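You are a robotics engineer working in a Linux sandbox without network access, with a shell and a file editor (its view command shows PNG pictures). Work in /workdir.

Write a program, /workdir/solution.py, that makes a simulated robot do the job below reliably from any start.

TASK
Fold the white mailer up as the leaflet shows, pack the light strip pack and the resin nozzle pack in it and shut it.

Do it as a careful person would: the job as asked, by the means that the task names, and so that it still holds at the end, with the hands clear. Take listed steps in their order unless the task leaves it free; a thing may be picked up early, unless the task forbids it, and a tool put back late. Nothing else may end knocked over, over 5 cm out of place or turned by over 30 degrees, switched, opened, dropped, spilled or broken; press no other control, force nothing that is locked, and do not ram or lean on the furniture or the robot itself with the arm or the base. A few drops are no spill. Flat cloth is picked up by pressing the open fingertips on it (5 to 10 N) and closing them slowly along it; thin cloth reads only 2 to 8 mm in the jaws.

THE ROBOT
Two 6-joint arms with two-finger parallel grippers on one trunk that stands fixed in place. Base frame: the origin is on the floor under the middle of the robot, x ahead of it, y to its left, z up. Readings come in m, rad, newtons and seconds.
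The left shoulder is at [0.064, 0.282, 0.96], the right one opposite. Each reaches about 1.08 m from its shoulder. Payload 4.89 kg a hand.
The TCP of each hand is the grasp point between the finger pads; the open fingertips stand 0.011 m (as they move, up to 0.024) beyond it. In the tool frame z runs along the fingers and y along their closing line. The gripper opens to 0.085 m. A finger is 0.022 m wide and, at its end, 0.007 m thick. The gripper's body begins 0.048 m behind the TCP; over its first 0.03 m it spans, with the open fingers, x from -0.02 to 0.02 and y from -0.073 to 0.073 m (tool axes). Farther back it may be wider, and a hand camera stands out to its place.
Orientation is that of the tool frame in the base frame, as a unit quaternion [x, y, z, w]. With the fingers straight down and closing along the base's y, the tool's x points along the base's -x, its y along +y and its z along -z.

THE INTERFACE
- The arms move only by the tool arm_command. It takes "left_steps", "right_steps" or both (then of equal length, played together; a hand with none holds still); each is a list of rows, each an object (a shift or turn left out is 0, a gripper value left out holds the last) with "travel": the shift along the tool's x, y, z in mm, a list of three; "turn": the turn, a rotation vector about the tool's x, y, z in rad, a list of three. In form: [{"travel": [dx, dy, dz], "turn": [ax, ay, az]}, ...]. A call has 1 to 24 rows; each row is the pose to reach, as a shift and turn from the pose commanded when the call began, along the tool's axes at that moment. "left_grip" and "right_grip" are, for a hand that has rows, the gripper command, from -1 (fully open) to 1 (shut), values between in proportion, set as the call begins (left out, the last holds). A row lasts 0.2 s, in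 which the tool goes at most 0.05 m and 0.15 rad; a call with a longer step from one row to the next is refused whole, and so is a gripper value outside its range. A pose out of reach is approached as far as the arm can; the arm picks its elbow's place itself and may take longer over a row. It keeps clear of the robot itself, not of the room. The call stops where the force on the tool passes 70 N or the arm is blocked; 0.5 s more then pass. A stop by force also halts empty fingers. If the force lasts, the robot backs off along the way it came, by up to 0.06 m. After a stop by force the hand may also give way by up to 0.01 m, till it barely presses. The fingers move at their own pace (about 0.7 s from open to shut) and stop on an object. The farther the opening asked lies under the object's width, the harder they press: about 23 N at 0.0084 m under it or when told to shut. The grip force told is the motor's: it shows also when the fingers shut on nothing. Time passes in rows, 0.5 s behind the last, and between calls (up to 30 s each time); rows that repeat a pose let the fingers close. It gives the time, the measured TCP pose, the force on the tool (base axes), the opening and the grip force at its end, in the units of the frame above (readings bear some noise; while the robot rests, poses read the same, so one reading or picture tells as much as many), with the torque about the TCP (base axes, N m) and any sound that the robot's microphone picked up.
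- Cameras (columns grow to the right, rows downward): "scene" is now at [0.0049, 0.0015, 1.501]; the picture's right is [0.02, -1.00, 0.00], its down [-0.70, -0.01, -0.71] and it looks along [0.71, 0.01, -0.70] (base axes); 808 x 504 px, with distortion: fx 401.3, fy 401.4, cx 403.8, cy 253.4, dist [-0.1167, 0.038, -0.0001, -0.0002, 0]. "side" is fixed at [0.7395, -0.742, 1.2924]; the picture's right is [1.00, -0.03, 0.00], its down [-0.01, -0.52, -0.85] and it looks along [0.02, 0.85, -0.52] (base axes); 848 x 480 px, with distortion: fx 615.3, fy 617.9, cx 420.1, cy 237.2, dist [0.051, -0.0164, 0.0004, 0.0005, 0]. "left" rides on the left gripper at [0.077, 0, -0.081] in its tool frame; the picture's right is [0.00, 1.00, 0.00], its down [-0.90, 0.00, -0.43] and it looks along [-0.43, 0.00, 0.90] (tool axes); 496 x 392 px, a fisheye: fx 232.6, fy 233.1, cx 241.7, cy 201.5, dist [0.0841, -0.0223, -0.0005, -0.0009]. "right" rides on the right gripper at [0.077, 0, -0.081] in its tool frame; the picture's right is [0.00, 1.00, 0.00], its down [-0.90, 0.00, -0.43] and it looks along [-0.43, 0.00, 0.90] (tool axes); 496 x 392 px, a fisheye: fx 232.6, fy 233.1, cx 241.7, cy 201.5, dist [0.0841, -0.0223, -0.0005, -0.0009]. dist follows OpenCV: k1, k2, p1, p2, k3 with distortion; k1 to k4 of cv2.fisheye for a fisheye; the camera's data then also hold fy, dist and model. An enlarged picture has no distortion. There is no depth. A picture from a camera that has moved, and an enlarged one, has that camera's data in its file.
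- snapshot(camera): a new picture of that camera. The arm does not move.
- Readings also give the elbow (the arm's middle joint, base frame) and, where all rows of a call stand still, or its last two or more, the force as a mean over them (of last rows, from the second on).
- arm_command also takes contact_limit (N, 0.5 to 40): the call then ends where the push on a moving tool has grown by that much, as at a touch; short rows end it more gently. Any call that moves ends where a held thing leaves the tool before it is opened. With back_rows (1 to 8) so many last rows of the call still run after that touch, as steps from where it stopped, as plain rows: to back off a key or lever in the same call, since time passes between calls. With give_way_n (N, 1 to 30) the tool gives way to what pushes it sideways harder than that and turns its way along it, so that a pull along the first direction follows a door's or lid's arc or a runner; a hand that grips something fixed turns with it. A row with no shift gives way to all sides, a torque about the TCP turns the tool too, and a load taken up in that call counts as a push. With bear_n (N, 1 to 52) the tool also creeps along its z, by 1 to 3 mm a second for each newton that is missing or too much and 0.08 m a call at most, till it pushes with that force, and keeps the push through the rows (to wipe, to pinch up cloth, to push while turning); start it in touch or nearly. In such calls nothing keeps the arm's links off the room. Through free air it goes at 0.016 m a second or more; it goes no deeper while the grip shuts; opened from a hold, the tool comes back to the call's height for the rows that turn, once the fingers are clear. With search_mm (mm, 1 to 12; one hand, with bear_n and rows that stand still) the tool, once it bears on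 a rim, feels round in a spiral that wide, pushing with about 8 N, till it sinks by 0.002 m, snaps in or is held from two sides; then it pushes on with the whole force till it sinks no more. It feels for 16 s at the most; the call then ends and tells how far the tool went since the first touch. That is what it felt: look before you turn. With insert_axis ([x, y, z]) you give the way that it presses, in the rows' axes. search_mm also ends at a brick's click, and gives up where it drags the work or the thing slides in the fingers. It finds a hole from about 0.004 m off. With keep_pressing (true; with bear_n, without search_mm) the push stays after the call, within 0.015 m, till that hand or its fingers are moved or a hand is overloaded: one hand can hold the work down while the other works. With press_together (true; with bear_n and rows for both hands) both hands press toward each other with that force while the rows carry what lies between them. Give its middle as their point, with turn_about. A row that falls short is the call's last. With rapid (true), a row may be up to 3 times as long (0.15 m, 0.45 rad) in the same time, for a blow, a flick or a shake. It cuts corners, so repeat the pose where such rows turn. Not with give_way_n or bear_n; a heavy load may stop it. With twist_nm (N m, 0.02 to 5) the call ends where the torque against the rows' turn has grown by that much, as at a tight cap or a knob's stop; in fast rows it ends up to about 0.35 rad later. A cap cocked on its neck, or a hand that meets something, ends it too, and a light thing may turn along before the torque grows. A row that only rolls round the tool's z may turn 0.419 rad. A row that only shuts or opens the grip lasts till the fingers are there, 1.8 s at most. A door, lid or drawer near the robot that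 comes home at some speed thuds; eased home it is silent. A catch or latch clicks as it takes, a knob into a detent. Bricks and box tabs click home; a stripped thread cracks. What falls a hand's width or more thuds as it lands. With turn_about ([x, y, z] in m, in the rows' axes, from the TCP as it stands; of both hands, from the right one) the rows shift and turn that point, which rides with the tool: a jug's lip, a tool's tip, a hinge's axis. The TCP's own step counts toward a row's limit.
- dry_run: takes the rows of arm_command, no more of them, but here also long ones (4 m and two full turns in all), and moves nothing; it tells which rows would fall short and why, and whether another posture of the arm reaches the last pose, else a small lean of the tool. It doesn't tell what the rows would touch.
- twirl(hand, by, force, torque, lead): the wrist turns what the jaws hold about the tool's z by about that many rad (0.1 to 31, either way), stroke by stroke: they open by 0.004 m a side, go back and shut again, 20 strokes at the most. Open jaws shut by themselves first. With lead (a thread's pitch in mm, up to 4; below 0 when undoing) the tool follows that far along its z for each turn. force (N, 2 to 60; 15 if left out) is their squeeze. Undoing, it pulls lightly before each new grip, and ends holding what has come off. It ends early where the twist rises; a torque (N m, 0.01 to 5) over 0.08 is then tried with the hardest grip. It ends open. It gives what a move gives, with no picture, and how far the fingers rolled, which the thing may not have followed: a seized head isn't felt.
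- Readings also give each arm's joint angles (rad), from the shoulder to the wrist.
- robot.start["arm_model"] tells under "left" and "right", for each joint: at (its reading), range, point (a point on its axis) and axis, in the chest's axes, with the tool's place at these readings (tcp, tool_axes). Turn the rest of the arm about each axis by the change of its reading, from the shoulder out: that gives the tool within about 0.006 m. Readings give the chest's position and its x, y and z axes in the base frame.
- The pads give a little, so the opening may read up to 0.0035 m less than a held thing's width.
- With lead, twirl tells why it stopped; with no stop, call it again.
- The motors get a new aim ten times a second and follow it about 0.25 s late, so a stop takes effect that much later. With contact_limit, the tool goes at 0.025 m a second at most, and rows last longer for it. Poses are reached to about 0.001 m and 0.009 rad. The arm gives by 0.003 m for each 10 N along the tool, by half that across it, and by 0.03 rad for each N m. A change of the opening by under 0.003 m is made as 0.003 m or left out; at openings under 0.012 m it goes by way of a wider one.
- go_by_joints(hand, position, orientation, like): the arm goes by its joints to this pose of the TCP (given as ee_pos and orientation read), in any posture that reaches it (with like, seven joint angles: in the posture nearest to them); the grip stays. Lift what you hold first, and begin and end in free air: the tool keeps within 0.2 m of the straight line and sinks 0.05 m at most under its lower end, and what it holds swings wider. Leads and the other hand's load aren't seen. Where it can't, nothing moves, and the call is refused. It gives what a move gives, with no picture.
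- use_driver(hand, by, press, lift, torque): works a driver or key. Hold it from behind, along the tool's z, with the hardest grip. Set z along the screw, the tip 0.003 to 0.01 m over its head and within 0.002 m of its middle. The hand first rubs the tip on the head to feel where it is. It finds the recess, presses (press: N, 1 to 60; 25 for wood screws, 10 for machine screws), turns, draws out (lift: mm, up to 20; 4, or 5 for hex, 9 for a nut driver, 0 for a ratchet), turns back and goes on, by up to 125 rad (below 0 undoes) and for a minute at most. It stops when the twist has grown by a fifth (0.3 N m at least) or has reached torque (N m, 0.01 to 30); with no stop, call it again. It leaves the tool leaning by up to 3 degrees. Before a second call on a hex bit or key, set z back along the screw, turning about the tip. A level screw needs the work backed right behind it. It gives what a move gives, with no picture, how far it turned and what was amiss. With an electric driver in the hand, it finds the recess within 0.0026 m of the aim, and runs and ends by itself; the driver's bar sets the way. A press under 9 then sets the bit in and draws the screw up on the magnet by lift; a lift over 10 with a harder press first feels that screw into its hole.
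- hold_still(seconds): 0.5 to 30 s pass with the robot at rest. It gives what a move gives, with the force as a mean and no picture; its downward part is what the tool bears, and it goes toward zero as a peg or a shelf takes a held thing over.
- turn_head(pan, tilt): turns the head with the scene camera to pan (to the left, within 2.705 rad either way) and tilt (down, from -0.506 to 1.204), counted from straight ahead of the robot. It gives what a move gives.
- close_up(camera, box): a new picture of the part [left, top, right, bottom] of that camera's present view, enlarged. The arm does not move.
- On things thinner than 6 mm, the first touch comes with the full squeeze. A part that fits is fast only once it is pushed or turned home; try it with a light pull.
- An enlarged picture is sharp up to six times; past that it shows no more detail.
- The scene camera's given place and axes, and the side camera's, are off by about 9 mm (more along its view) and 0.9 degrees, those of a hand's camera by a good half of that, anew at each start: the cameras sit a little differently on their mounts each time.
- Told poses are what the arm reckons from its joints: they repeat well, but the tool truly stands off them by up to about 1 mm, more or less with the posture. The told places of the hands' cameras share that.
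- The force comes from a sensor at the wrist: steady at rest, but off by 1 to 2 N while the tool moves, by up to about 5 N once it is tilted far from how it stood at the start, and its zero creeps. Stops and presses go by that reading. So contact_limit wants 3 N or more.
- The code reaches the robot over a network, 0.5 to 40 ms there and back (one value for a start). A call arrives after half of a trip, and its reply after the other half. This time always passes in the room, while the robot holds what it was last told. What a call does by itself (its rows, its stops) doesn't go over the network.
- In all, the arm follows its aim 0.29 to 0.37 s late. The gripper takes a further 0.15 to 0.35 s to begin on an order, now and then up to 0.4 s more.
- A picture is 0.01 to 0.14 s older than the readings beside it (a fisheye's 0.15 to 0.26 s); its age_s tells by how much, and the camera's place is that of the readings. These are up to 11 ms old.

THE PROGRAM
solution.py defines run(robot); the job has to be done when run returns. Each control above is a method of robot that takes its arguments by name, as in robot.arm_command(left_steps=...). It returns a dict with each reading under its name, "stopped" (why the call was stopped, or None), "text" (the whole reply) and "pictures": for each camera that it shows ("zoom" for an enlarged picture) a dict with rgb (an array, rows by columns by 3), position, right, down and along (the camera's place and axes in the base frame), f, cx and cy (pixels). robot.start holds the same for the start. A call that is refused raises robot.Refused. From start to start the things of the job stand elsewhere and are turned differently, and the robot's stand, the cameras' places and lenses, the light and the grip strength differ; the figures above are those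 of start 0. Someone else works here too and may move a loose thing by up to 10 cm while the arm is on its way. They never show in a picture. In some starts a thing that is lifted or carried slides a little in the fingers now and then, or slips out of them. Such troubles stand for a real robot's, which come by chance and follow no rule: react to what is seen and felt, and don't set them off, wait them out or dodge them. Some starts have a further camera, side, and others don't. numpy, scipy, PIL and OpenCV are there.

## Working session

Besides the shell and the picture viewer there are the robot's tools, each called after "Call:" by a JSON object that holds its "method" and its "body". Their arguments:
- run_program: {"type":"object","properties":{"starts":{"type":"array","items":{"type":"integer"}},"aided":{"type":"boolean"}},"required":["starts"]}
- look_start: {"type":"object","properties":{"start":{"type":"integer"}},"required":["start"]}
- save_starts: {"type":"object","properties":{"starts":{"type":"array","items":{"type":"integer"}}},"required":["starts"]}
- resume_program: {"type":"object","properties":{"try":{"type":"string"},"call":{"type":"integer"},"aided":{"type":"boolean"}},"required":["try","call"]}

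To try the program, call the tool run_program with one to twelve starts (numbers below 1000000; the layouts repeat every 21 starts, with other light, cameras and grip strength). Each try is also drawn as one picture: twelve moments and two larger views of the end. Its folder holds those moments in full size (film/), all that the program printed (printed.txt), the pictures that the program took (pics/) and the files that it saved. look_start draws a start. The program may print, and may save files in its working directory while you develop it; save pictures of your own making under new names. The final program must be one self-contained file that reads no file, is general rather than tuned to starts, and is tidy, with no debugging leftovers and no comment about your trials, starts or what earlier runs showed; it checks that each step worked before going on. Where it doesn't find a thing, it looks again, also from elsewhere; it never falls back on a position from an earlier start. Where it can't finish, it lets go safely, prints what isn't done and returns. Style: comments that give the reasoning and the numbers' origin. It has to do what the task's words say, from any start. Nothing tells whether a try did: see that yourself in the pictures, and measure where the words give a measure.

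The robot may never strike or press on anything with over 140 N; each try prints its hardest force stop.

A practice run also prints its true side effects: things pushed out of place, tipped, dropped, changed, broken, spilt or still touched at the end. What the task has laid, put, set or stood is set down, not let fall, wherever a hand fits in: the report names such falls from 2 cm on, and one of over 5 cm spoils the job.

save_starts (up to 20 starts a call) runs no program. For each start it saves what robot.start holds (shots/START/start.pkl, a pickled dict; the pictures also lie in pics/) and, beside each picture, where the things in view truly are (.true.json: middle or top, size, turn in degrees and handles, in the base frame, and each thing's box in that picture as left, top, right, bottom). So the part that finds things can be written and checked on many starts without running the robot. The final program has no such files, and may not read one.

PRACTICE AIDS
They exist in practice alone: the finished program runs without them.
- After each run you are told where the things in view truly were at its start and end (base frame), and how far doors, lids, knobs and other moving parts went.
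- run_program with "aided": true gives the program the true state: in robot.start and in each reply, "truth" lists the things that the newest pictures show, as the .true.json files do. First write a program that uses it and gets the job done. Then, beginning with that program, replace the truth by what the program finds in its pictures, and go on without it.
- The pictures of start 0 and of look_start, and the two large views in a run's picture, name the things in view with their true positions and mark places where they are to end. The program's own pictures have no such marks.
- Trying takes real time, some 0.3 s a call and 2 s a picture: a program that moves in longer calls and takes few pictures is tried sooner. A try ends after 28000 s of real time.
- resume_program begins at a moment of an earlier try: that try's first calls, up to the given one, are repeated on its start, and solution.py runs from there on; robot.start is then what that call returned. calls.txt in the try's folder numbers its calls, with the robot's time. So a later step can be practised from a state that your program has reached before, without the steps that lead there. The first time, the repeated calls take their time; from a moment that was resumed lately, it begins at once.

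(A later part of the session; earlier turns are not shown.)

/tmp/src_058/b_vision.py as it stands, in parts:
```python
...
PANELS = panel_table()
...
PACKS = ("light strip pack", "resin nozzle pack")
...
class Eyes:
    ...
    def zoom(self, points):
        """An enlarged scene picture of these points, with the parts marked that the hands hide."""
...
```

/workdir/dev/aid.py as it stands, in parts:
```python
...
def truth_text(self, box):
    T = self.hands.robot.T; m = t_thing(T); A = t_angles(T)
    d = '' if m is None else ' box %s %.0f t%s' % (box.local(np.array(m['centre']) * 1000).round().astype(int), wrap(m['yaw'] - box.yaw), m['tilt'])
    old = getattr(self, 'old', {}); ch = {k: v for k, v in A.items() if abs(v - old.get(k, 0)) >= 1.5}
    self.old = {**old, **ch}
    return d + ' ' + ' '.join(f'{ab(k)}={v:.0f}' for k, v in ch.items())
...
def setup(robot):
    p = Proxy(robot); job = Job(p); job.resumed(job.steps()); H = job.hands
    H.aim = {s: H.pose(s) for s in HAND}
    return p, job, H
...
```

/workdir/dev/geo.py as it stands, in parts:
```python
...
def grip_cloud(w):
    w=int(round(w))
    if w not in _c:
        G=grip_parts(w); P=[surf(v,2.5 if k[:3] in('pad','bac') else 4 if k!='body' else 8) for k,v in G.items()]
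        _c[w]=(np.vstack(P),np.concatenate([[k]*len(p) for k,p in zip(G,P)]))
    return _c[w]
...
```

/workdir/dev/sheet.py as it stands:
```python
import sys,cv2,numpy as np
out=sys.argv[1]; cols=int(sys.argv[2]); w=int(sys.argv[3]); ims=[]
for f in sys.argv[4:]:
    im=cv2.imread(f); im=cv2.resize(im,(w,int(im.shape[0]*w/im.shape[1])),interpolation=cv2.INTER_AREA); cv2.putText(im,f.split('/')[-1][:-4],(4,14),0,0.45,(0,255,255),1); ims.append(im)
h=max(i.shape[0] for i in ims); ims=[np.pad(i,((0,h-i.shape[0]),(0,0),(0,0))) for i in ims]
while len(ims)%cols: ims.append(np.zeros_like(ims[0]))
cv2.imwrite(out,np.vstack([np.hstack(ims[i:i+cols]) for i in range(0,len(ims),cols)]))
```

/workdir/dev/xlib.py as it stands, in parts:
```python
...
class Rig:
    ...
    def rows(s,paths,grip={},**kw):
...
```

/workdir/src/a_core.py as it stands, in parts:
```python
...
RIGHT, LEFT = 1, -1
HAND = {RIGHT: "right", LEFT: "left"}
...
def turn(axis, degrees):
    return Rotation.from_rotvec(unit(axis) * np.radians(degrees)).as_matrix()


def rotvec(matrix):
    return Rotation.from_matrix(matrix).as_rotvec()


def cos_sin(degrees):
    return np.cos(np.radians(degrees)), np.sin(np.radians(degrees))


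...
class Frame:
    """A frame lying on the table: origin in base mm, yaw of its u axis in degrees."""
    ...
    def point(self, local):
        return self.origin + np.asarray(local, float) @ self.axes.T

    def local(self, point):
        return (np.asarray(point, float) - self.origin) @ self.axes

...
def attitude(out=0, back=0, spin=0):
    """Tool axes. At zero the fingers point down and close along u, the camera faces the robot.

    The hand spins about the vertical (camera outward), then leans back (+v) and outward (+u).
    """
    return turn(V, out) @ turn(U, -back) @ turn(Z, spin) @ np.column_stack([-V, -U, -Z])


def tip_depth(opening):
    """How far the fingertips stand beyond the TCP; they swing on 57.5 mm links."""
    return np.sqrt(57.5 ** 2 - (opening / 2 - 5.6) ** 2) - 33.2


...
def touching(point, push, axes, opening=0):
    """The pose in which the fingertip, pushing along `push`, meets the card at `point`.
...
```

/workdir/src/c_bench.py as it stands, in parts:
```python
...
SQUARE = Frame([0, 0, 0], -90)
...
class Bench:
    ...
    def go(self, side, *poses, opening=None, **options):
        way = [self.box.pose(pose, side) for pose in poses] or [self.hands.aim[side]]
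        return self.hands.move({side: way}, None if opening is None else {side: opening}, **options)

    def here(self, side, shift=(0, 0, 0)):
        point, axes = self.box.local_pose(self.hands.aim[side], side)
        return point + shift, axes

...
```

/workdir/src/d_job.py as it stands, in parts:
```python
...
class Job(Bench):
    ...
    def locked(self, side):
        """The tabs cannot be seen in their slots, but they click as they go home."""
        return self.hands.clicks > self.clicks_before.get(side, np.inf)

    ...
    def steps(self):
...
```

```bash
cd /workdir && grep -n "TROUBLE" runs/059_start4/full.log runs/059_start19/full.log | cut -c200-; grep -E "^#(19[4-9]|20[0-9]|21[0-2]) " runs/059_start4/calls.log | cut -c1-420; echo; grep -E "^#(6[0-9]|7[0-9]) " runs/059_start19/calls.log | cut -c1-420
```

```text
the measured one) ['side_wall:1279', 'roll_side:1317', 'go:677', 'move:210']
w the measured one) ['end_walls:1149', 'fold:1105', 'front_wall:1191', 'overbend:1223', 'go:677', 'move:210']
#194 t=410.8 [-1] n=3 {} {} e=[[-0.6, -0.7, -0.5]] F=[[-3.0, -2.0, 25.0], [0.0, -0.0, 0.0]] | 
#195 t=413.6 [-1] n=11 {-1: 0} {} e=[[-0.2, -0.8, -0.7]] F=[[-3.0, -2.0, 23.0], [1.0, -1.0, 1.0]] | 
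#196 t=414.8 [-1] n=3 {} {} e=[[0.0, -1.2, -0.7]] F=[[-3.0, -2.0, 23.0], [0.0, -0.0, 0.0]] | 
#197 t=418.1 [-1] n=13 {} {} e=[[0.2, -1.2, -0.3]] F=[[-1.0, 1.0, 24.0], [1.0, 1.0, -0.0]] | 
#198 t=423.5 [-1] n=24 {} {} e=[[0.1, -0.7, -0.8]] F=[[-0.0, 1.0, 24.0], [2.0, 2.0, 0.0]] | 
#199 t=424.6 [-1] n=2 {} {} e=[[0.1, -0.7, -0.8]] F=[[-0.0, 1.0, 24.0], [2.0, 2.0, 0.0]] | 
#201 t=427.4 [-1] n=11 {} {} e=[[0.4, -1.3, -0.8]] F=[[-1.0, 1.0, 24.0], [1.0, -0.0, 1.0]] | 
#202 t=428.5 [-1] n=2 {} {} e=[[-0.6, -1.8, -1.2]] F=[[-0.0, 0.0, 24.0], [1.0, 0.0, 0.0]] | 
#204 t=430.7 [-1] n=4 {} {} e=[[-0.3, -1.0, -1.0]] F=[[0.0, 1.0, 24.0], [0.0, 0.0, 0.0]] | 
#205 t=432.9 [-1] n=8 {-1: 40} {} e=[[-0.3, -0.9, -1.3]] F=[[-0.0, 1.0, 23.0], [1.0, 0.0, 1.0]] | 
#206 t=434.3 [-1] n=2 {} {} e=[[0.0, 0.0, 0.0]] F=[[0.0, 0.0, 4.0], [1.0, 0.0, 1.0]] | stops so far: 1, the hardest at 70 N stopped in row 2 (left hand): the force on the tool passed its limit at 70 N (the readings are from after the stop); the commanded pose is now the measured one
#208 t=436.4 [-1] n=5 {-1: 55.6} {} e=[[0.1, -2.2, 4.4]] F=[[0.0, 1.0, 4.0], [2.0, -7.0, 13.0]] | stops so far: 1, the hardest at 70 N
#209 t=439.4 [-1] n=11 {} {} e=[[-1.1, 4.1, -5.0]] F=[[-0.0, -0.0, 4.0], [1.0, -0.0, 0.0]] | stops so far: 1, the hardest at 70 N
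#210 t=441.4 [1] n=5 {1: 40.0} {} e=[[0.1, -0.3, -1.0]] F=[[-0.0, 1.0, 2.0], [1.0, -0.0, 0.0]] | stops so far: 1, the hardest at 70 N
#211 t=444.1 [1] n=10 {} {} e=[[-0.2, 0.0, 0.1]] F=[[0.0, 0.0, 0.0], [1.0, -0.0, 0.0]] | stops so far: 1, the hardest at 70 N
#212 t=448.2 [1, -1] n=13 {} {} e=[[-0.2, -0.0, -1.0], [-1.2, 5.7, -6.1]] F=[[0.0, 1.0, -0.0], [1.0, -1.0, 0.0]] | stops so far: 1, the hardest at 70 N

#60 t=95.5 [-1] n=5 {} {} e=[[0.1, 0.3, -10.2]] F=[[0.0, -0.0, 1.0], [-0.0, 0.0, 0.0]] | 
#61 t=97.2 [-1] n=5 {} {} e=[[0.4, 0.5, -0.2]] F=[[0.0, -0.0, 1.0], [-0.0, 0.0, 0.0]] | 
#62 t=98.8 [1] n=5 {} {} e=[[-0.7, -1.0, -2.3]] F=[[0.0, -0.0, 1.0], [-0.0, 0.0, -0.0]] | 
#63 t=101.8 [1] n=12 {1: 60} {} e=[[0.5, -0.1, -1.2]] F=[[-0.0, 0.0, -0.0], [-0.0, 0.0, 1.0]] | 
#64 t=105.2 [1] n=14 {} {} e=[[0.2, -0.9, -0.9]] F=[[-0.0, 0.0, 0.0], [-0.0, 0.0, 0.0]] | 
#65 t=107.0 [1] n=7 {} {'contact_limit': 6} e=[[0.4, -0.8, 0.0]] F=[[-0.0, -0.0, 1.0], [-0.0, 1.0, 0.0]] | stopped in row 6 (right hand): the force on the tool changed by as much as was asked; the commanded pose now lies on the row's line, as far along as the tool got
#66 t=109.4 [1] n=9 {} {'bear_n': 28, 'keep_pressing': True} e=[[0.8, -0.2, 0.0]] F=[[-6.0, -1.0, 24.0], [-0.0, 0.0, 0.0]] | 
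#68 t=110.9 [-1] n=1 {} {} e=[[-1.2, 0.4, 0.4]] F=[[-7.0, -1.0, 29.0], [-0.0, 1.0, -1.0]] | 
#69 t=115.7 [-1] n=21 {-1: 0} {} e=[[-0.8, 1.2, 0.1]] F=[[-7.0, -0.0, 28.0], [-1.0, 1.0, -1.0]] | 
#70 t=116.8 [-1] n=3 {} {} e=[[-0.0, 0.9, 1.0]] F=[[-7.0, -0.0, 28.0], [-1.0, 1.0, -1.0]] | 
#71 t=122.2 [-1] n=24 {} {} e=[[-0.9, -0.0, 1.7]] F=[[-5.0, -0.0, 28.0], [-6.0, 2.0, -2.0]] | 
#72 t=124.2 [-1] n=7 {} {} e=[[-0.2, 0.1, 2.0]] F=[[-5.0, -0.0, 27.0], [-4.0, 2.0, 0.0]] | 
#73 t=126.1 [-1] n=9 {} {} e=[[0.0, 0.0, 0.0]] F=[[-1.0, 0.0, 5.0], [-3.0, 1.0, 2.0]] | stops so far: 1, the hardest at 70 N stopped in row 7 (right hand): the force on the tool passed its limit at 70 N (the readings are from after the stop); the commanded pose is now the measured one
#75 t=128.3 [-1] n=5 {-1: 16.0} {} e=[[-0.3, -0.4, -0.3]] F=[[-1.0, 0.0, 5.0], [-3.0, 1.0, 2.0]] | stops so far: 1, the hardest at 70 N
#76 t=130.7 [-1] n=9 {} {} e=[[0.3, -0.0, -1.5]] F=[[0.0, -0.0, 4.0], [0.0, 0.0, -1.0]] | stops so far: 1, the hardest at 70 N
#77 t=133.1 [1] n=5 {1: 76.0} {} e=[[-0.2, 0.3, 0.2]] F=[[-0.0, 0.0, 0.0], [0.0, 1.0, -1.0]] | stops so far: 1, the hardest at 70 N
#78 t=135.7 [1] n=10 {} {} e=[[-1.0, -0.2, -1.8]] F=[[0.0, 0.0, -1.0], [-1.0, 1.0, -1.0]] | stops so far: 1, the hardest at 70 N
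#79 t=138.7 [1, -1] n=12 {} {} e=[[-2.2, -0.1, -2.0], [-0.5, -1.2, -0.0]] F=[[0.0, -0.0, -0.0], [0.0, -1.0, 0.0]] | stops so far: 1, the hardest at 70 N
```

```bash
cd /workdir && sed -n 200,212p runs/059_start4/calls.txt | cut -c1-300; ls runs/059_start4/pics | sed -n 1,200p | tr '\n' ' '; echo; ls runs/059_start19/pics | head -40 | tr '\n' ' '
```

```text
200 424.6 s close_up
201 427.4 s arm_command
202 428.5 s arm_command
203 428.5 s close_up
204 430.7 s arm_command
205 432.9 s arm_command
206 434.3 s arm_command
207 434.4 s close_up
208 436.4 s arm_command
209 439.4 s arm_command
210 441.4 s arm_command
211 444.1 s arm_command
212 448.2 s arm_command
000_left.json 000_left.png 000_right.json 000_right.png 000_scene.json 000_scene.png 000_side.json 000_side.png 002_scene.json 002_scene.png 003_zoom.json 003_zoom.png 004_zoom.json 004_zoom.png 007_right.json 007_right.png 011_right.json 011_right.png 015_right.json 015_right.png 017_zoom.json 017_zoom.png 018_scene.json 018_scene.png 019_zoom.json 019_zoom.png 020_zoom.json 020_zoom.png 021_zoom.json 021_zoom.png 022_zoom.json 022_zoom.png 024_zoom.json 024_zoom.png 029_zoom.json 029_zoom.png 039_zoom.json 039_zoom.png 040_zoom.json 040_zoom.png 041_zoom.json 041_zoom.png 043_zoom.json 043_zoom.png 048_zoom.json 048_zoom.png 057_zoom.json 057_zoom.png 058_zoom.json 058_zoom.png 062_right.json 062_right.png 066_right.json 066_right.png 070_right.json 070_right.png 072_zoom.json 072_zoom.png 073_zoom.json 073_zoom.png 076_zoom.json 076_zoom.png 081_zoom.json 081_zoom.png 088_zoom.json 088_zoom.png 100_zoom.json 100_zoom.png 109_zoom.json 109_zoom.png 114_zoom.json 114_zoom.png 117_zoom.json 117_zoom.png 121_zoom.json 121_zoom.png 126_zoom.json 126_zoom.png 134_zoom.json 134_zoom.png 139_zoom.json 139_zoom.png 143_zoom.json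 143_zoom.png 147_zoom.json 147_zoom.png 155_zoom.json 155_zoom.png 157_zoom.json 157_zoom.png 162_zoom.json 162_zoom.png 163_zoom.json 163_zoom.png 173_zoom.json 173_zoom.png 184_zoom.json 184_zoom.png 188_zoom.json 188_zoom.png 191_zoom.json 191_zoom.png 196_zoom.json 196_zoom.png 197_zoom.json 197_zoom.png 207_zoom.json 207_zoom.png 218_zoom.json 218_zoom.png 222_zoom.json 222_zoom.png 224_zoom.json 224_zoom.png 228_zoom.json 228_zoom.png 236_zoom.json 236_zoom.png 239_zoom.json 239_zoom.png 243_zoom.json 243_zoom.png 250_zoom.json 250_zoom.png 252_zoom.json 252_zoom.png 260_zoom.json 260_zoom.png 262_zoom.json 262_zoom.png 266_zoom.json 266_zoom.png 271_zoom.json 271_zoom.png 279_zoom.json 279_zoom.png 282_zoom.json 282_zoom.png 289_zoom.json 289_zoom.png 293_zoom.json 293_zoom.png 297_zoom.json 297_zoom.png 301_zoom.json 301_zoom.png 302_zoom.json 302_zoom.png 306_zoom.json 306_zoom.png 313_zoom.json 313_zoom.png 315_zoom.json 315_zoom.png 320_zoom.json 320_zoom.png 326_zoom.json 326_zoom.png 329_zoom.json 329_zoom.png 336_zoom.json 336_zoom.png 341_zoom.json 341_zoom.png 345_zoom.json 345_zoom.png 351_zoom.json 351_zoom.png 357_zoom.json 357_zoom.png 358_zoom.json 358_zoom.png 361_zoom.json 361_zoom.png 368_zoom.json 368_zoom.png 369_zoom.json 369_zoom.png 370_zoom.json 370_zoom.png 371_zoom.json 371_zoom.png 375_right.json 375_right.png 379_zoom.json 379_zoom.png 383_right.json 383_right.png 384_zoom.json 384_zoom.png 391_right.json 391_right.png 393_zoom.json 393_zoom.png 394_zoom.json 394_zoom.png 395_zoom.json 395_zoom.png 396_zoom.json 396_zoom.png 
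000_left.json 000_left.png 000_right.json 000_right.png 000_scene.json 000_scene.png 000_side.json 000_side.png 002_scene.json 002_scene.png 003_zoom.json 003_zoom.png 004_zoom.json 004_zoom.png 007_right.json 007_right.png 011_right.json 011_right.png 015_right.json 015_right.png 017_zoom.json 017_zoom.png 018_scene.json 018_scene.png 019_zoom.json 019_zoom.png 020_zoom.json 020_zoom.png 021_zoom.json 021_zoom.png 022_zoom.json 022_zoom.png 024_zoom.json 024_zoom.png 029_zoom.json 029_zoom.png 038_zoom.json 038_zoom.png 039_zoom.json 039_zoom.png 
```

```bash
cd /workdir && python3 dev/sheet.py /tmp/a.png 2 800 runs/059_start4/pics/*_zoom.png >/dev/null 2>&1; ls runs/059_start19/pics | sed -n 40,70p | tr '\n' ' '; grep -n close_up runs/059_start19/calls.txt | head -20; grep -n close_up runs/059_start4/calls.txt | sed -n 40,56p
```

```text
039_zoom.png 043_right.json 043_right.png 047_right.json 047_right.png 051_right.json 051_right.png 053_zoom.json 053_zoom.png 054_zoom.json 054_zoom.png 057_zoom.json 057_zoom.png 062_zoom.json 062_zoom.png 069_zoom.json 069_zoom.png 082_zoom.json 082_zoom.png 091_zoom.json 091_zoom.png 099_zoom.json 099_zoom.png 101_zoom.json 101_zoom.png 110_zoom.json 110_zoom.png 116_zoom.json 116_zoom.png 124_zoom.json 124_zoom.png 3:3 3.5 s close_up
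4:4 3.6 s close_up
15:15 21.0 s close_up
17:17 21.7 s close_up
18:18 21.8 s close_up
19:19 21.9 s close_up
20:20 21.9 s close_up
22:22 25.4 s close_up
26:26 32.7 s close_up
33:33 47.7 s close_up
34:34 47.9 s close_up
45:45 65.4 s close_up
46:46 66.1 s close_up
48:48 70.2 s close_up
52:52 77.7 s close_up
57:57 90.1 s close_up
67:67 109.4 s close_up
74:74 126.1 s close_up
80:80 138.7 s close_up
82:82 142.8 s close_up
164:164 341.5 s close_up
165:165 341.6 s close_up
174:174 370.7 s close_up
183:183 395.6 s close_up
187:187 399.8 s close_up
189:189 402.2 s close_up
193:193 409.4 s close_up
200:200 424.6 s close_up
203:203 428.5 s close_up
207:207 434.4 s close_up
213:213 448.2 s close_up
215:215 452.2 s close_up
222:222 467.2 s close_up
224:224 471.2 s close_up
228:228 478.6 s close_up
233:233 491.7 s close_up
240:240 501.1 s close_up
```

```bash
cd /workdir && python3 dev/sheet.py /tmp/a.png 2 800 runs/059_start19/pics/082_zoom.png runs/059_start19/pics/091_zoom.png runs/059_start4/pics/236_zoom.png runs/059_start4/pics/239_zoom.png runs/059_start4/pics/243_zoom.png runs/059_start4/pics/250_zoom.png
```

```text
(no output)
```

View /tmp/a.png

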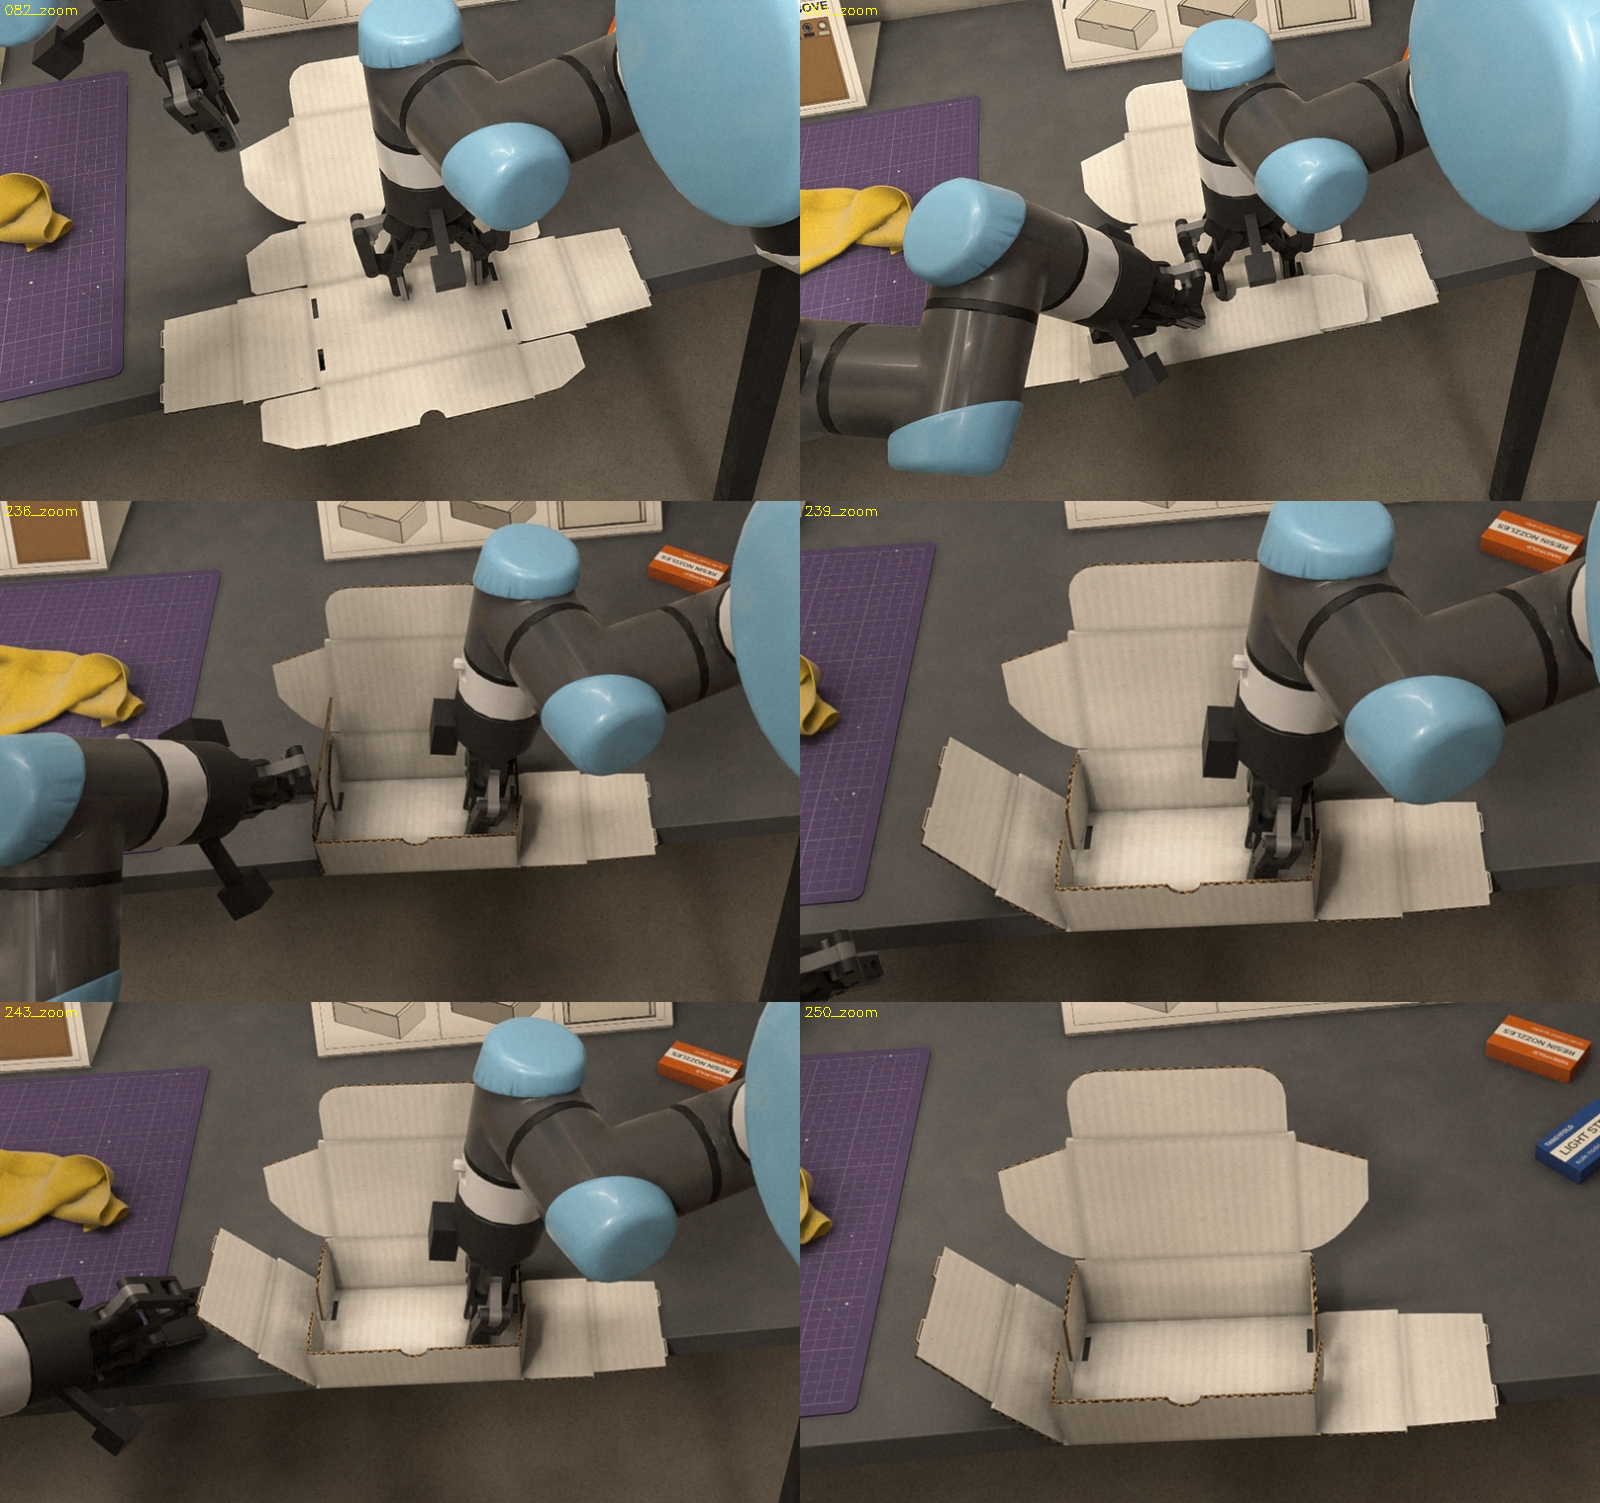

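```bash
cd /workdir && cat > dev/fake.py <<'E'
"""Kinematic stand-in: plays the job's moves with ideal folds; gives poses for clearance and reach checks."""
import sys, pickle, re
sys.path.insert(0, '/workdir/dev')
import numpy as np, geo
src = ''.join(open(f'/workdir/src/{n}.py').read() for n in ('a_core', 'b_vision', 'c_bench', 'd_job'))
src = '\n'.join(l for l in src.split('\n') if not l.endswith('#dev'))
exec(compile(src, 'job', 'exec'))
START = pickle.load(open('/workdir/shots/0/start.pkl', 'rb'))
MODEL = START['arm_model']
def fk(side, q):
    m = MODEL[HAND[side]]; o, A, P, AX = np.array([0, 0, 960.]), np.eye(3), [], []
    for a, at, p, ax in zip(q, m['at'], m['point'], m['axis']):
        p = np.array(p) * 1000; P.append(o + A @ p); AX.append(A @ ax)
        S = turn(ax, np.degrees(a - at)); o, A = o + A @ (p - S @ p), A @ S
    return o + A @ (np.array(m['tcp']) * 1000), A @ np.array(m['tool_axes']).T, np.array(P), np.array(AX)
def ik(side, pose, q):
    lo, hi = np.array(MODEL[HAND[side]]['range']).T
    for _ in range(30):
        p, R, P, AX = fk(side, q)
        e = np.r_[pose[0] - p, 300 * rotvec(pose[1] @ R.T)]
        if np.linalg.norm(e) < 0.3: break
        J = np.vstack([np.cross(AX, p - P).T, 300 * AX.T])
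        d = np.linalg.solve(J.T @ J + 100 * np.eye(7), J.T @ e)
        q = np.clip(q + d * min(1, 0.3 / np.abs(d).max()), lo, hi)
    return q, np.linalg.norm(e)
def links(side, q):
    """capsules (a, b, r, name) of the arm"""
    p, R, P, AX = fk(side, q); ax = AX[1] * side   # toward the inside
    w2 = P[6] - 100 * R[:, 2]
    return [(P[1], P[3] + 138 * ax, 58, 'upper'), (P[3] - 55 * ax, P[3] + 200 * ax, 60, 'elbow'), (P[3], P[4], 42, 'fore'), (P[4] - 45 * ax, P[5], 42, 'w1'),
            (P[5] + 0.5 * (P[5] - w2), w2, 42, 'w2'), (w2 - 50 * R[:, 2], P[6], 42, 'w3')]
class FakeHands(Hands):
    def __init__(s, job):
        s.job = job; s.clicks = 0; s.carrying = False; s.rec = []; s.w = {RIGHT: 85, LEFT: 85}; s.at = {}
        s.reply = {'time_s': 0}
    def pose(s, side): return s.at[side]
    def opening(s, side): return max(s.w[side], 2)
    def force(s, side): return np.zeros(3)
    def read(s, side, name): return 4
    def wait(s, t): pass
    def call(s, rows, openings, options):
        import traceback
        tag = '/'.join([f.name for f in traceback.extract_stack() if f.filename == 'job' and f.name not in ('move', 'go', 'fold')][:3])
        s.w.update(openings)
        for i in range(len(next(iter(rows.values())))):
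            for side in rows: s.at[side] = s.aim[side] = rows[side][i]
            if not s.rec or any(np.linalg.norm(s.rec[-1][1][k][0] - s.at[k][0]) + 100 * np.abs(s.rec[-1][1][k][1] - s.at[k][1]).max() > 0.5 for k in HAND) or s.rec[-1][2] != s.w:
                s.rec.append((tag, dict(s.at), dict(s.w), s.job.box, dict(s.job.folds), list(rows)))
class Fake(Job):
    def __init__(s, table):
        s.hands = FakeHands(s); s.folds = dict.fromkeys(list(PANELS)[1:], 0.0); s.unsure = set(); s.clicks_before = {}; s.table = table; s.inside = []
    def look(s, *a): pass
    def check_place(s, *a, **k): pass
    def press(s, side, force, depth=18):
        p, R = s.here(side); tip = (p + R @ [0, 0, tip_depth(s.hands.w[side])])[2]
        s.go(side, s.here(side, (0, 0, -min(depth, tip - (4 if tip < 40 else 62)))))
    def square_walls(s, side):
        super().square_walls(side); s.hands.clicks += 2
    def clamp(s, side):
        s.hands.w[side] = 9
        if s.locked(-side): s.hands.clicks += 2
    def lid_is_down(s): return True
    def packed(s, name): return name in s.inside
    def pack_under_hand(s, *a): return s.pack
    def find_pack(s, name): return s.pack
    def set_down(s):
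        super().set_down(); s.inside.append(PACKS[len(s.inside)])
def clouds(r, side):
    C, N = geo.grip_cloud(r[2][side]); p, R = r[1][side]
    return p + C @ R.T, N
E
cat > /tmp/t1.py <<'E'
exec(open('/workdir/dev/fake.py').read())
class T: front, left, right, back = 640, 287, -393, 1100
job = Fake(T); H = job.hands
job.box = Frame([662, 49, 730], -90); job.pack = Frame([800, -280, 730], -90)
def bring_to(x, y, slack): job.box = Frame([x, y, 730], -90)
job.bring_to = bring_to
for s in HAND: H.at[s] = SQUARE.pose((np.array([490, 540, 990]), attitude()), s)
H.aim = dict(H.at)
for n, f in job.steps()[1:]: f()
print(len(H.rec))
worst = {}
for r in H.rec:
    (A, NA), (B, NB) = clouds(r, RIGHT), clouds(r, LEFT)
    w = worst.setdefault(r[0], [(1e9,), (1e9,)])
    if np.linalg.norm(r[1][RIGHT][0] - r[1][LEFT][0]) < 400:
        d, i = cKDTree(A).query(B, distance_upper_bound=60); k = d.argmin()
        if np.isfinite(d[k]): w[0] = min(w[0], (round(d[k], 1), str(NA[i[k]]), str(NB[k])))
    for s in r[5]:
        X, N = clouds(r, s)
        d = np.hypot(np.maximum(T.front - X[:, 0], 0), np.maximum(X[:, 2] - 730, 0) + np.maximum(700 - X[:, 2], 0)) + np.minimum(0, np.maximum(T.front - X[:, 0], X[:, 2] - 730))
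        k = d.argmin(); w[1] = min(w[1], (round(d[k], 1), HAND[s], str(N[k]), r[3].local(X[k]).round().tolist()))
for k, v in worst.items():
    if v[0][0] < 30 or v[1][0] < 14: print(k, '| hands', v[0] if v[0][0] < 30 else '', '| table', v[1] if v[1][0] < 14 else '')
E
time python3 /tmp/t1.py
```

```text
1653
end_walls/crease_back/hold | hands  | table (np.float64(2.1), 'left', 'pad+', [-51.0, 108.0, 2.0])
end_walls/crease_back/let_go | hands  | table (np.float64(10.8), 'left', 'pad+', [-51.0, 108.0, 11.0])
end_walls/press_base | hands  | table (np.float64(4.0), 'right', 'pad+', [2.0, 34.0, 4.0])
end_walls/front_wall/overbend | hands (np.float64(29.0), 'coupler+', 'pad-') | table 
end_walls/hold_flap/hold | hands  | table (np.float64(3.0), 'left', 'pad+', [-193.0, 43.0, 3.0])
end_walls/let_go | hands  | table (np.float64(11.8), 'left', 'pad+', [-193.0, 43.0, 12.0])
ears/hold_flap/hold | hands  | table (np.float64(3.0), 'left', 'pad+', [-193.0, 43.0, 3.0])
ears/ear | hands  | table (np.float64(6.0), 'left', 'pad+', [-129.0, 68.0, 6.0])
ears/let_go | hands  | table (np.float64(11.8), 'left', 'pad+', [-193.0, 43.0, 12.0])
side_wall/hold/feel_to | hands  | table (np.float64(9.9), 'left', 'pad+', [-57.0, 15.0, 10.0])
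side_wall/hold | hands  | table (np.float64(1.9), 'left', 'pad+', [-57.0, 15.0, 2.0])
side_wall/raise_side/reach_under | hands  | table (np.float64(8.4), 'left', 'pad-', [-180.0, -30.0, -34.0])
side_wall/raise_side | hands  | table (np.float64(7.4), 'left', 'pad+', [-191.0, -29.0, 1.0])
side_wall/roll_side | hands  | table (np.float64(1.3), 'left', 'coupler+', [-237.0, -22.0, 1.0])
side_wall/lock | hands (np.float64(23.2), 'box', 'coupler-') | table (np.float64(0.2), 'left', 'pad+', [-91.0, 9.0, 0.0])
side_wall/lock/bear | hands  | table (np.float64(0.2), 'left', 'pad+', [-89.0, 9.0, 0.0])
side_wall/lock/let_go | hands  | table (np.float64(10.7), 'left', 'pad+', [-57.0, 15.0, 11.0])
side_wall/lock/square_walls | hands  | table (np.float64(-1.0), 'right', 'pad+', [86.0, -1.0, -1.0])
side_wall/lock/unclamp | hands  | table (np.float64(1.3), 'left', 'pad+', [-103.0, 8.0, 1.0])
pack_in/pick | hands  | table (np.float64(5.8), 'right', 'pad+', [306.0, 90.0, 6.0])
pack_in/pick/carry | hands  | table (np.float64(11.8), 'right', 'pad+', [306.0, 90.0, 12.0])
pack_in/set_down | hands  | table (np.float64(2.8), 'right', 'pad+', [-43.0, -6.0, 3.0])
pack_in/nudge | hands  | table (np.float64(6.2), 'right', 'pad+', [-24.0, -6.0, 6.0])
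real	0m12.427s
user	0m12.273s
sys	0m0.092s
```

```bash
cd /workdir && cat dev/x5.py; cat dev/build.py; ls runs/059_start19/*.pkl; sed -n 65,76p runs/059_start19/calls.txt
```

```text
def run(robot):
    p, job, H = setup(robot); side = RIGHT
    true_box(job); fine(job, 'start', side)
    job.go(side, opening=8.7, still=6); fine(job, 'w 8.7', side)
    asked = 8.7
    for k in range(2):
        if H.opening(side) > 10.2 and not H.clicks:
            asked -= H.opening(side) - 9.2
            job.go(side, opening=asked, still=8); fine(job, 'w %.1f' % asked, side)
    job.bear(side, 25, still=14, keep_pressing=True); fine(job, 'bear 25', side)
    job.let_go(-side, (0, 0, 60), (130, -20, 110)); fine(job, 'holder off', side)
"""build.py final | dev [NAME=VALUE ...] [state.pkl] [extra.py]"""
import sys,glob
src=''.join(open(f).read() for f in sorted(glob.glob('/workdir/src/*.py')))
if sys.argv[1]=='final': src=''.join(l for l in src.splitlines(True) if not l.rstrip().endswith('#dev'))
else:
    src+=open('/workdir/dev/aid.py').read()
    for a in sys.argv[2:]:
        if a.endswith('.pkl'): src+='RESUME.append(%r)\n'%open(a,'rb').read()
        elif a.endswith('.py'): src+=open('/workdir/dev/'+a).read()
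        else: src+=a+'\n'
open('/workdir/solution.py','w').write(src)
compile(src,'solution.py','exec')
runs/059_start19/data.pkl
runs/059_start19/state_0.pkl
runs/059_start19/state_128.pkl
runs/059_start19/state_157.pkl
runs/059_start19/state_187.pkl
runs/059_start19/state_240.pkl
runs/059_start19/state_287.pkl
runs/059_start19/state_323.pkl
runs/059_start19/state_360.pkl
runs/059_start19/state_380.pkl
runs/059_start19/state_400.pkl
runs/059_start19/state_45.pkl
runs/059_start19/state_79.pkl
65 107.0 s arm_command
66 109.4 s arm_command
67 109.4 s close_up
68 110.9 s arm_command
69 115.7 s arm_command
70 116.8 s arm_command
71 122.2 s arm_command
72 124.2 s arm_command
73 126.1 s arm_command
74 126.1 s close_up
75 128.3 s arm_command
76 130.7 s arm_command
```

```bash
cd /workdir && cat > dev/x6.py <<'E'
def run(robot):
    p, job, H = setup(robot)
    job.box = Frame(job.box.origin, job.box.yaw + 0.4)
    def push(angle):
        c, s = cos_sin(angle)
        return touching(np.array([35, -54 - 45 * c, 1.4 + 45 * s]), s * V + c * Z,
                        attitude(out=30, back=np.interp(angle, (30, 130), (-35, -15))))
    H.aim[LEFT] = job.box.pose(push(130), LEFT)
    def say(tag):
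        job.eyes.zoom(job.box.point([(-100, -80, 0), (100, 80, 120)]))
        print(tag, [(job.box.local(H.pose(s)[0]).round(1), H.force(s).round(1), np.round(H.read(s, 'ft_torque'), 2)) for s in HAND], truth_text(job, job.box), H.reply['left_elbow'], H.reply['left_joint angles'], H.reply['right_joint angles'])
    say('start')
    try:
        for a in (133, 136, 139, 142, 145, 148, 151):
            job.go(LEFT, push(a), step=3, still=1); say(a)
    except Trouble as t: print(t); say('stop')
    p.snapshot(camera='side'); p.snapshot(camera='right'); p.snapshot(camera='left')
E
python3 dev/build.py dev runs/059_start19/state_45.pkl x6.py
```

```text
(no output)
```

Call:
{"method": "resume_program", "body": {"try": "059_start19", "call": 72, "aided": true}}

```text
start 19: the program ran to its end; ended at 131 s after 18 calls; force stops 0; side effects: mailer is still touched; mailer front is still touched; picture: runs/062_start19/film.png
truly, at the start (base frame, m): white mailer middle [0.713, -0.119, 0.731], turned -95.0 degrees; light strip pack middle [0.823, -0.401, 0.738], turned -132.0 degrees; white mailer inside top [0.717, -0.119, 0.733], turned -95.0 degrees; resin nozzle pack middle [0.955, -0.394, 0.738], turned -32.0 degrees; white mailer left front ear middle [0.641, -0.003, 0.731], turned to -0.0 degrees (shut 90.0, open 0.0); white mailer right front ear middle [0.622, -0.22, 0.731], turned to -0.0 degrees (shut 90.0, open 0.0); white mailer right inner wall middle [0.697, -0.301, 0.731], turned to 0.0 degrees (shut 90.0, open 0.0); white mailer front wall middle [0.631, -0.111, 0.731], turned to 0.0 degrees (shut 90.0, open 0.0); white mailer left outer wall middle [0.724, -0.001, 0.731], turned to -0.0 degrees (shut 90.0, open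 0.0); white mailer left wall top middle [0.727, 0.032, 0.731], turned to 0.0 degrees (shut 90.0, open 0.0); white mailer right wall top middle [0.7, -0.269, 0.731], turned to 0.0 degrees (shut 90.0, open 0.0); white mailer left inner wall middle [0.729, 0.064, 0.731], turned to 0.0 degrees (shut 90.0, open 0.0); white mailer right outer wall middle [0.703, -0.236, 0.731], turned to -0.0 degrees (shut 90.0, open 0.0); white mailer left back ear middle [0.805, -0.018, 0.731], turned to 0.0 degrees (shut 90.0, open 0.0); white mailer back wall middle [0.797, -0.126, 0.731], turned to -0.0 degrees (shut 90.0, open 0.0); white mailer right back ear middle [0.786, -0.234, 0.731], turned to 0.0 degrees (shut 90.0, open 0.0)
truly, at the end (base frame, m): white mailer middle [0.61, -0.061, 0.731], turned -91.0 degrees; light strip pack middle [0.823, -0.401, 0.738], turned -132.0 degrees; white mailer inside top [0.614, -0.061, 0.733], turned -91.0 degrees; resin nozzle pack middle [0.955, -0.394, 0.738], turned -32.0 degrees; white mailer front wall middle [0.578, -0.06, 0.75], turned to 141.7 degrees (shut 90.0, open 0.0); white mailer back wall middle [0.689, -0.062, 0.747], turned to 30.7 degrees (shut 90.0, open 0.0); white mailer left front ear middle [0.576, 0.048, 0.753], turned to -14.2 degrees (shut 90.0, open 0.0); white mailer right outer wall middle [0.607, -0.179, 0.732], turned to 0.1 degrees (shut 90.0, open 0.0); white mailer right back ear middle [0.686, -0.171, 0.746], turned to 0.1 degrees (shut 90.0, open 0.0); white mailer left outer wall middle [0.612, 0.057, 0.732], turned to 0.1 degrees (shut 90.0, open 0.0); white mailer right front ear middle [0.572, -0.168, 0.753], turned to -14.2 degrees (shut 90.0, open 0.0); white mailer right wall top middle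 [0.607, -0.211, 0.732], turned to 0.0 degrees (shut 90.0, open 0.0); white mailer left wall top middle [0.613, 0.09, 0.732], turned to -0.0 degrees (shut 90.0, open 0.0); white mailer lid middle [0.759, -0.064, 0.789], turned to 0.4 degrees (shut 90.0, open 0.0); white mailer left back ear middle [0.69, 0.046, 0.746], turned to 0.1 degrees (shut 90.0, open 0.0); white mailer right lid wing middle [0.758, -0.162, 0.789], turned to 0.0 degrees (shut 90.0, open 0.0)
truly, parts that move: white mailer left front ear turns from 90 (shut) to 0 (open) degrees: -0 at the start, -14.2 to -0 on the way, -14.2 at the end; white mailer right front ear turns from 90 (shut) to 0 (open) degrees: -0 at the start, -14.2 to -0 on the way, -14.2 at the end; white mailer right inner wall turns from 90 (shut) to 0 (open) degrees: 0 at the start, 0 to 0 on the way, 0 at the end; white mailer front wall turns from 90 (shut) to 0 (open) degrees: 0 at the start, 0 to 141.7 on the way, 141.7 at the end; white mailer left outer wall turns from 90 (shut) to 0 (open) degrees: -0 at the start, -0 to 1.4 on the way, 0.1 at the end; white mailer left wall top turns from 90 (shut) to 0 (open) degrees: 0 at the start, 0 to 0 on the way, -0 at the end; white mailer right wall top turns from 90 (shut) to 0 (open) degrees: 0 at the start, 0 to 0 on the way, 0 at the end; white mailer left inner wall turns from 90 (shut) to 0 (open) degrees: 0 at the start, 0 to 0 on the way, -0 at the end
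.2]), array([-0.2, -0.1,  0. ]))]  box [1 0 0] -0 t0 front=124 back=31 [0.2999, 0.3181, 1.296] [0.377, 0.66, 0.0, 2.0, 3.115, 1.203, 0.52] [0.316, 0.721, 0.0, 1.677, 2.405, 1.578, 0.337]
133 [(array([32.2, 25. , 18.6]), array([-5. , -0.3, 27.3]), array([-0.2,  0.1, -0.1])), (array([-41.7, -42.8,  58. ]), array([-3.2,  2.3,  0.5]), array([-0.1, -0.1,  0.1]))]  box [1 0 0] -0 t0 front=127 [0.301, 0.3171, 1.2951] [0.377, 0.663, 0.0, 1.997, 3.117, 1.204, 0.518] [0.316, 0.721, 0.0, 1.677, 2.405, 1.578, 0.337]
136 [(array([32.2, 25. , 18.6]), array([-5.1, -0.5, 27.3]), array([-0.2,  0.1, -0.1])), (array([-41.6, -40.8,  56. ]), array([-2.5,  1.7,  2.3]), array([-0.1, -0.1,  0.1]))]  box [1 0 0] -0 t0 front=130 [0.303, 0.3173, 1.2929] [0.375, 0.67, 0.0, 1.991, 3.119, 1.203, 0.518] [0.316, 0.721, 0.0, 1.677, 2.405, 1.578, 0.337]
139 [(array([32.2, 25. , 18.6]), array([-4.7, -0.5, 27.2]), array([-0.2,  0.2, -0.1])), (array([-41.7, -38.9,  54.7]), array([-2.2,  1.9,  2.3]), array([-0.2, -0.2,  0.1]))]  box [1 0 0] -0 t0 front=133 [0.305, 0.316, 1.292] [0.374, 0.675, 0.0, 1.986, 3.121, 1.203, 0.517] [0.316, 0.721, 0.0, 1.677, 2.405, 1.578, 0.335]
142 [(array([32.2, 25. , 18.6]), array([-4.7, -0.3, 27.2]), array([-0.2,  0.1, -0.1])), (array([-41.6, -37.5,  53.4]), array([-3.4,  2.3,  3.9]), array([-0.1, -0.1,  0.1]))]  box [1 1 0] -0 t0 front=135 Lfe=-2 Rfe=-2 [0.306, 0.3159, 1.29] [0.374, 0.681, 0.0, 1.983, 3.121, 1.203, 0.517] [0.316, 0.721, 0.0, 1.677, 2.405, 1.578, 0.335]
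145 [(array([32.2, 25. , 18.6]), array([-4.4, -0.2, 27. ]), array([-0.2,  0.2, -0.1])), (array([-41.5, -36.3,  52. ]), array([-3.8,  2.1,  5.1]), array([-0.1, -0.1,  0.1]))]  box [1 1 0] -0 t0 front=137 Lfe=-5 Rfe=-5 [0.3081, 0.3159, 1.2887] [0.372, 0.684, 0.0, 1.979, 3.121, 1.203, 0.515] [0.316, 0.721, 0.0, 1.677, 2.405, 1.578, 0.335]
148 [(array([32.2, 25. , 18.6]), array([-4.3, -0.4, 27.2]), array([-0.2,  0.2, -0.1])), (array([-41.3, -34.8,  50.7]), array([-4.8,  2.7,  6.1]), array([-0.2, -0.1,  0.1]))]  box [1 1 0] -0 t0 front=140 Lfe=-9 Rfe=-9 [0.3091, 0.316, 1.288] [0.37, 0.689, 0.0, 1.976, 3.122, 1.201, 0.513] [0.316, 0.721, 0.0, 1.677, 2.407, 1.578, 0.335]
151 [(array([32.2, 25.1, 18.7]), array([-4.2, -0.4, 27.1]), array([-0.2,  0.2, -0.1])), (array([-41.4, -33.7,  49.1]), array([-5.1,  2.5,  6.4]), array([-0.1, -0.1,  0. ]))]  box [1 1 0] -0 t0 front=142 Lfe=-14 Rfe=-14 [0.3113, 0.3149, 1.2869] [0.37, 0.693, 0.0, 1.972, 3.122, 1.199, 0.513] [0.316, 0.721, 0.0, 1.677, 2.407, 1.578, 0.335]
```

```bash
cd /workdir && for s in 6 17 12; do echo == $s; grep -n -B7 -A12 TROUBLE runs/059_start$s/full.log | cut -c1-200; done; for s in 4 5 6 10 12 14 15 17 18 19; do echo $s $(grep -o "Lout:[0-9]*\|Rout:[0-9]*" runs/059_start$s/full.log | tr '\n' ' '); done
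```

```text
== 6
84-  look #290 0.89 moved [0 0] 0.0 | box [0 0 2] -1 t0  | 
85-  share resin nozzle pack 0.0
86-  share light strip pack 0.1
87-  look #294 0.75 moved [0 0] -0.0 | box [0 0 2] -0 t0  | 
88-  resin nozzle pack #303 true [301. 201.   9.] -79 t0 ['0.5 [299.6 199.9] -79']
89-  resin nozzle pack #306 true [301. 201.   9.] -79 t0 ['0.4 [300.7 199.7] -79']
90-  grip 47.7 2.6: #310 t=612 [304 202  15] F [ 0  1 10] w48 box [1 0 2] -0 t0 
91:TROUBLE the pack has slipped out of the jaws ['pack_in:1413', 'pick:1029', 'carry:1034']
92-  trouble: #312 t=614 [304 200  33] F [0 0 0] w46 box [1 0 2] -0 t0 
93-== pack the resin nozzle pack #316 t=623 real 911 
94-  look #317 0.88 moved [1 0] 0.1 | box [0 0 2] -1 t0  | 
95-  share resin nozzle pack 0.0
96-  share light strip pack 0.098
97-  look #321 0.72 moved [0 0] -0.0 | box [0 0 2] -1 t0  | 
98-  resin nozzle pack #330 true [341. 246.   9.] -81 t0 ['0.4 [339.7 246.4] -81']
99-  resin nozzle pack #333 true [341. 246.   9.] -81 t0 ['0.4 [341.5 245.5] -80']
100-  grip 48.0 6.4: #337 t=652 [344 246   9] F [0 0 0] w48 box [0 0 2] -1 t0 
101-  resin nozzle pack #341 true [175. -10.  34.] -1 t3 ['1.7 [173.4 -10.6] 2']
102-  look #342 0.88 moved [0 0] 0.0 | box [0 0 2] -1 t0  | 
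103-  resin nozzle pack #349 true [-20.   2.  12.] 0 t0 ['11.2 [-27.6 -13.8] -89']
== 17
1-== lay the blank at the table's edge #0 t=0 real 0 
2-  look #15 0.99 moved [0 0] 0.0 | box [-3  2  2] -0 t0  | 
3-  calibrated [706.7  72.  731.5 263.8] [-0.27, 0.91, -0.24, 4.4, -3.42, -3.39, 1.11, -0.5, -0.15, 4.25, 3.97, 1.98] ['0.94', '0.93', '0.95', '0.99']  box [-1  0  1] -1 t0 
4-  look #17 0.99 moved [0 0] 0.0 | box [-1  0  1] -1 t0  | 
5-  resin nozzle pack #22 true [225. 184.   7.] -47 t0 ['0.5 [225.5 183. ] -46']
6-  grip 47.1 1.7: #26 t=33 [227 187  14] F [0 0 7] w47 box [-1  0  1] -1 t0 
7:TROUBLE the pack has slipped out of the jaws ['lay_out:1137', 'to_edge:1117', 'bring_to:956', 'clear_packs:1076', 'pick:1029', 'carry:1034']
8-  trouble: #28 t=34 [228 185  33] F [1 0 0] w46 box [-1  0  1] -1 t0 
9-== lay the blank at the table's edge #33 t=45 real 45 
10-  look #34 0.99 moved [0 0] 0.0 | box [-1  0  1] -1 t0  | 
11-  resin nozzle pack #39 true [225. 250.   7.] -47 t0 ['0.5 [225.2 249.5] -46']
12-  grip 48.1 4.3: #43 t=56 [227 252   9] F [1 0 0] w48 box [-1  0  1] -1 t0 
13-  look #50 0.99 moved [0 0] -0.0 | box [-1  0  1] -1 t0  | 
14-  look #54 0.95 moved [0 0] 0.0 | box [-1  0  1] -1 t0  | 
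15-  felt 732.3 w86
16-  look #58 0.87 moved [0 0] -0.0 | box [-1  0  0] -1 t0  | 
17-  look #65 0.99 moved [ 3 -1] -1.0 | box [-1 -1  0] -0 t0  | 
18-  look #77 0.99 moved [0 0] -0.0 | box [-1 -1  0] -0 t0  | 
19-  calibrated [611.6  47.6 729.9 269. ] [-0.21, 0.94, -0.21, 4.27, -3.84, -1.91, 1.1, -0.6, -0.09, 5.5, 5.11, 2.62] ['0.94', '0.94', '0.96', '0.99']  box [ 0 -1  1] -0 t0 
== 12
1-== lay the blank at the table's edge #0 t=0 real 0 
2-  look #15 0.98 moved [0 0] -0.0 | box [-4  8  1] -1 t0  | 
3-  calibrated [751.3  26.6 730.3 237.8] [0.12, 0.17, 0.25, -2.09, 2.97, 9.06, 0.42, 0.59, 0.48, -11.94, 2.95, 15.7] ['0.96', '0.91', '0.90', '0.98']  box [2 0 1] 0 t0 
4-  look #17 0.98 moved [0 0] -0.0 | box [2 0 1] 0 t0  | 
5-  light strip pack #22 true [247.  99.   8.] 9 t0 ['0.5 [246.  100.1] 10']
6:TROUBLE the fingers find no room beside the light strip pack ['lay_out:1137', 'to_edge:1117', 'bring_to:956', 'clear_packs:1076', 'pick:1022']
7-  trouble: #25 t=30 [246 102  16] F [0 0 1] w66 box [2 0 1] 0 t0 
8-== lay the blank at the table's edge #30 t=40 real 42 
9-  look #31 0.98 moved [0 0] -0.0 | box [2 0 1] 0 t0  | 
10-  look #36 0.98 moved [0 0] -0.0 | box [2 0 1] 0 t0  | 
11-  felt 733.3 w86
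12-  look #40 0.89 moved [0 0] 0.0 | box [2 0 1] 0 t0  | 
13-  look #47 0.99 moved [ 8 10] -7.4 | box [ 2 -1  2] 0 t0  | 
14-  look #51 0.99 moved [0 0] 0.0 | box [ 2 -1  2] 0 t0  | 
15-  felt 733.1 w86
16-  look #55 0.89 moved [0 0] 0.0 | box [ 2 -1  1] 0 t0  | 
17-  look #62 0.99 moved [ 3 -1] -2.8 | box [ 1 -2  1] -0 t0  | 
18-  look #66 0.99 moved [0 0] 0.0 | box [ 1 -2  1] -0 t0  | 
4 Lout:48 Lout:89 Rout:47 Rout:89
5 Lout:47 Lout:89 Rout:47 Rout:89
6 Lout:48 Lout:89 Rout:47 Rout:89
10 Lout:47 Lout:89 Rout:47 Rout:89 Lout:95
12 Lout:47 Lout:89 Rout:47 Rout:89
14 Lout:48 Lout:89 Rout:47 Rout:89
15 Lout:47 Lout:89 Rout:47 Rout:89
17 Lout:47 Lout:89 Rout:47 Rout:89
18 Lout:48 Lout:89 Rout:47 Rout:89
19 Lout:47 Lout:89 Rout:47 Rout:89
```

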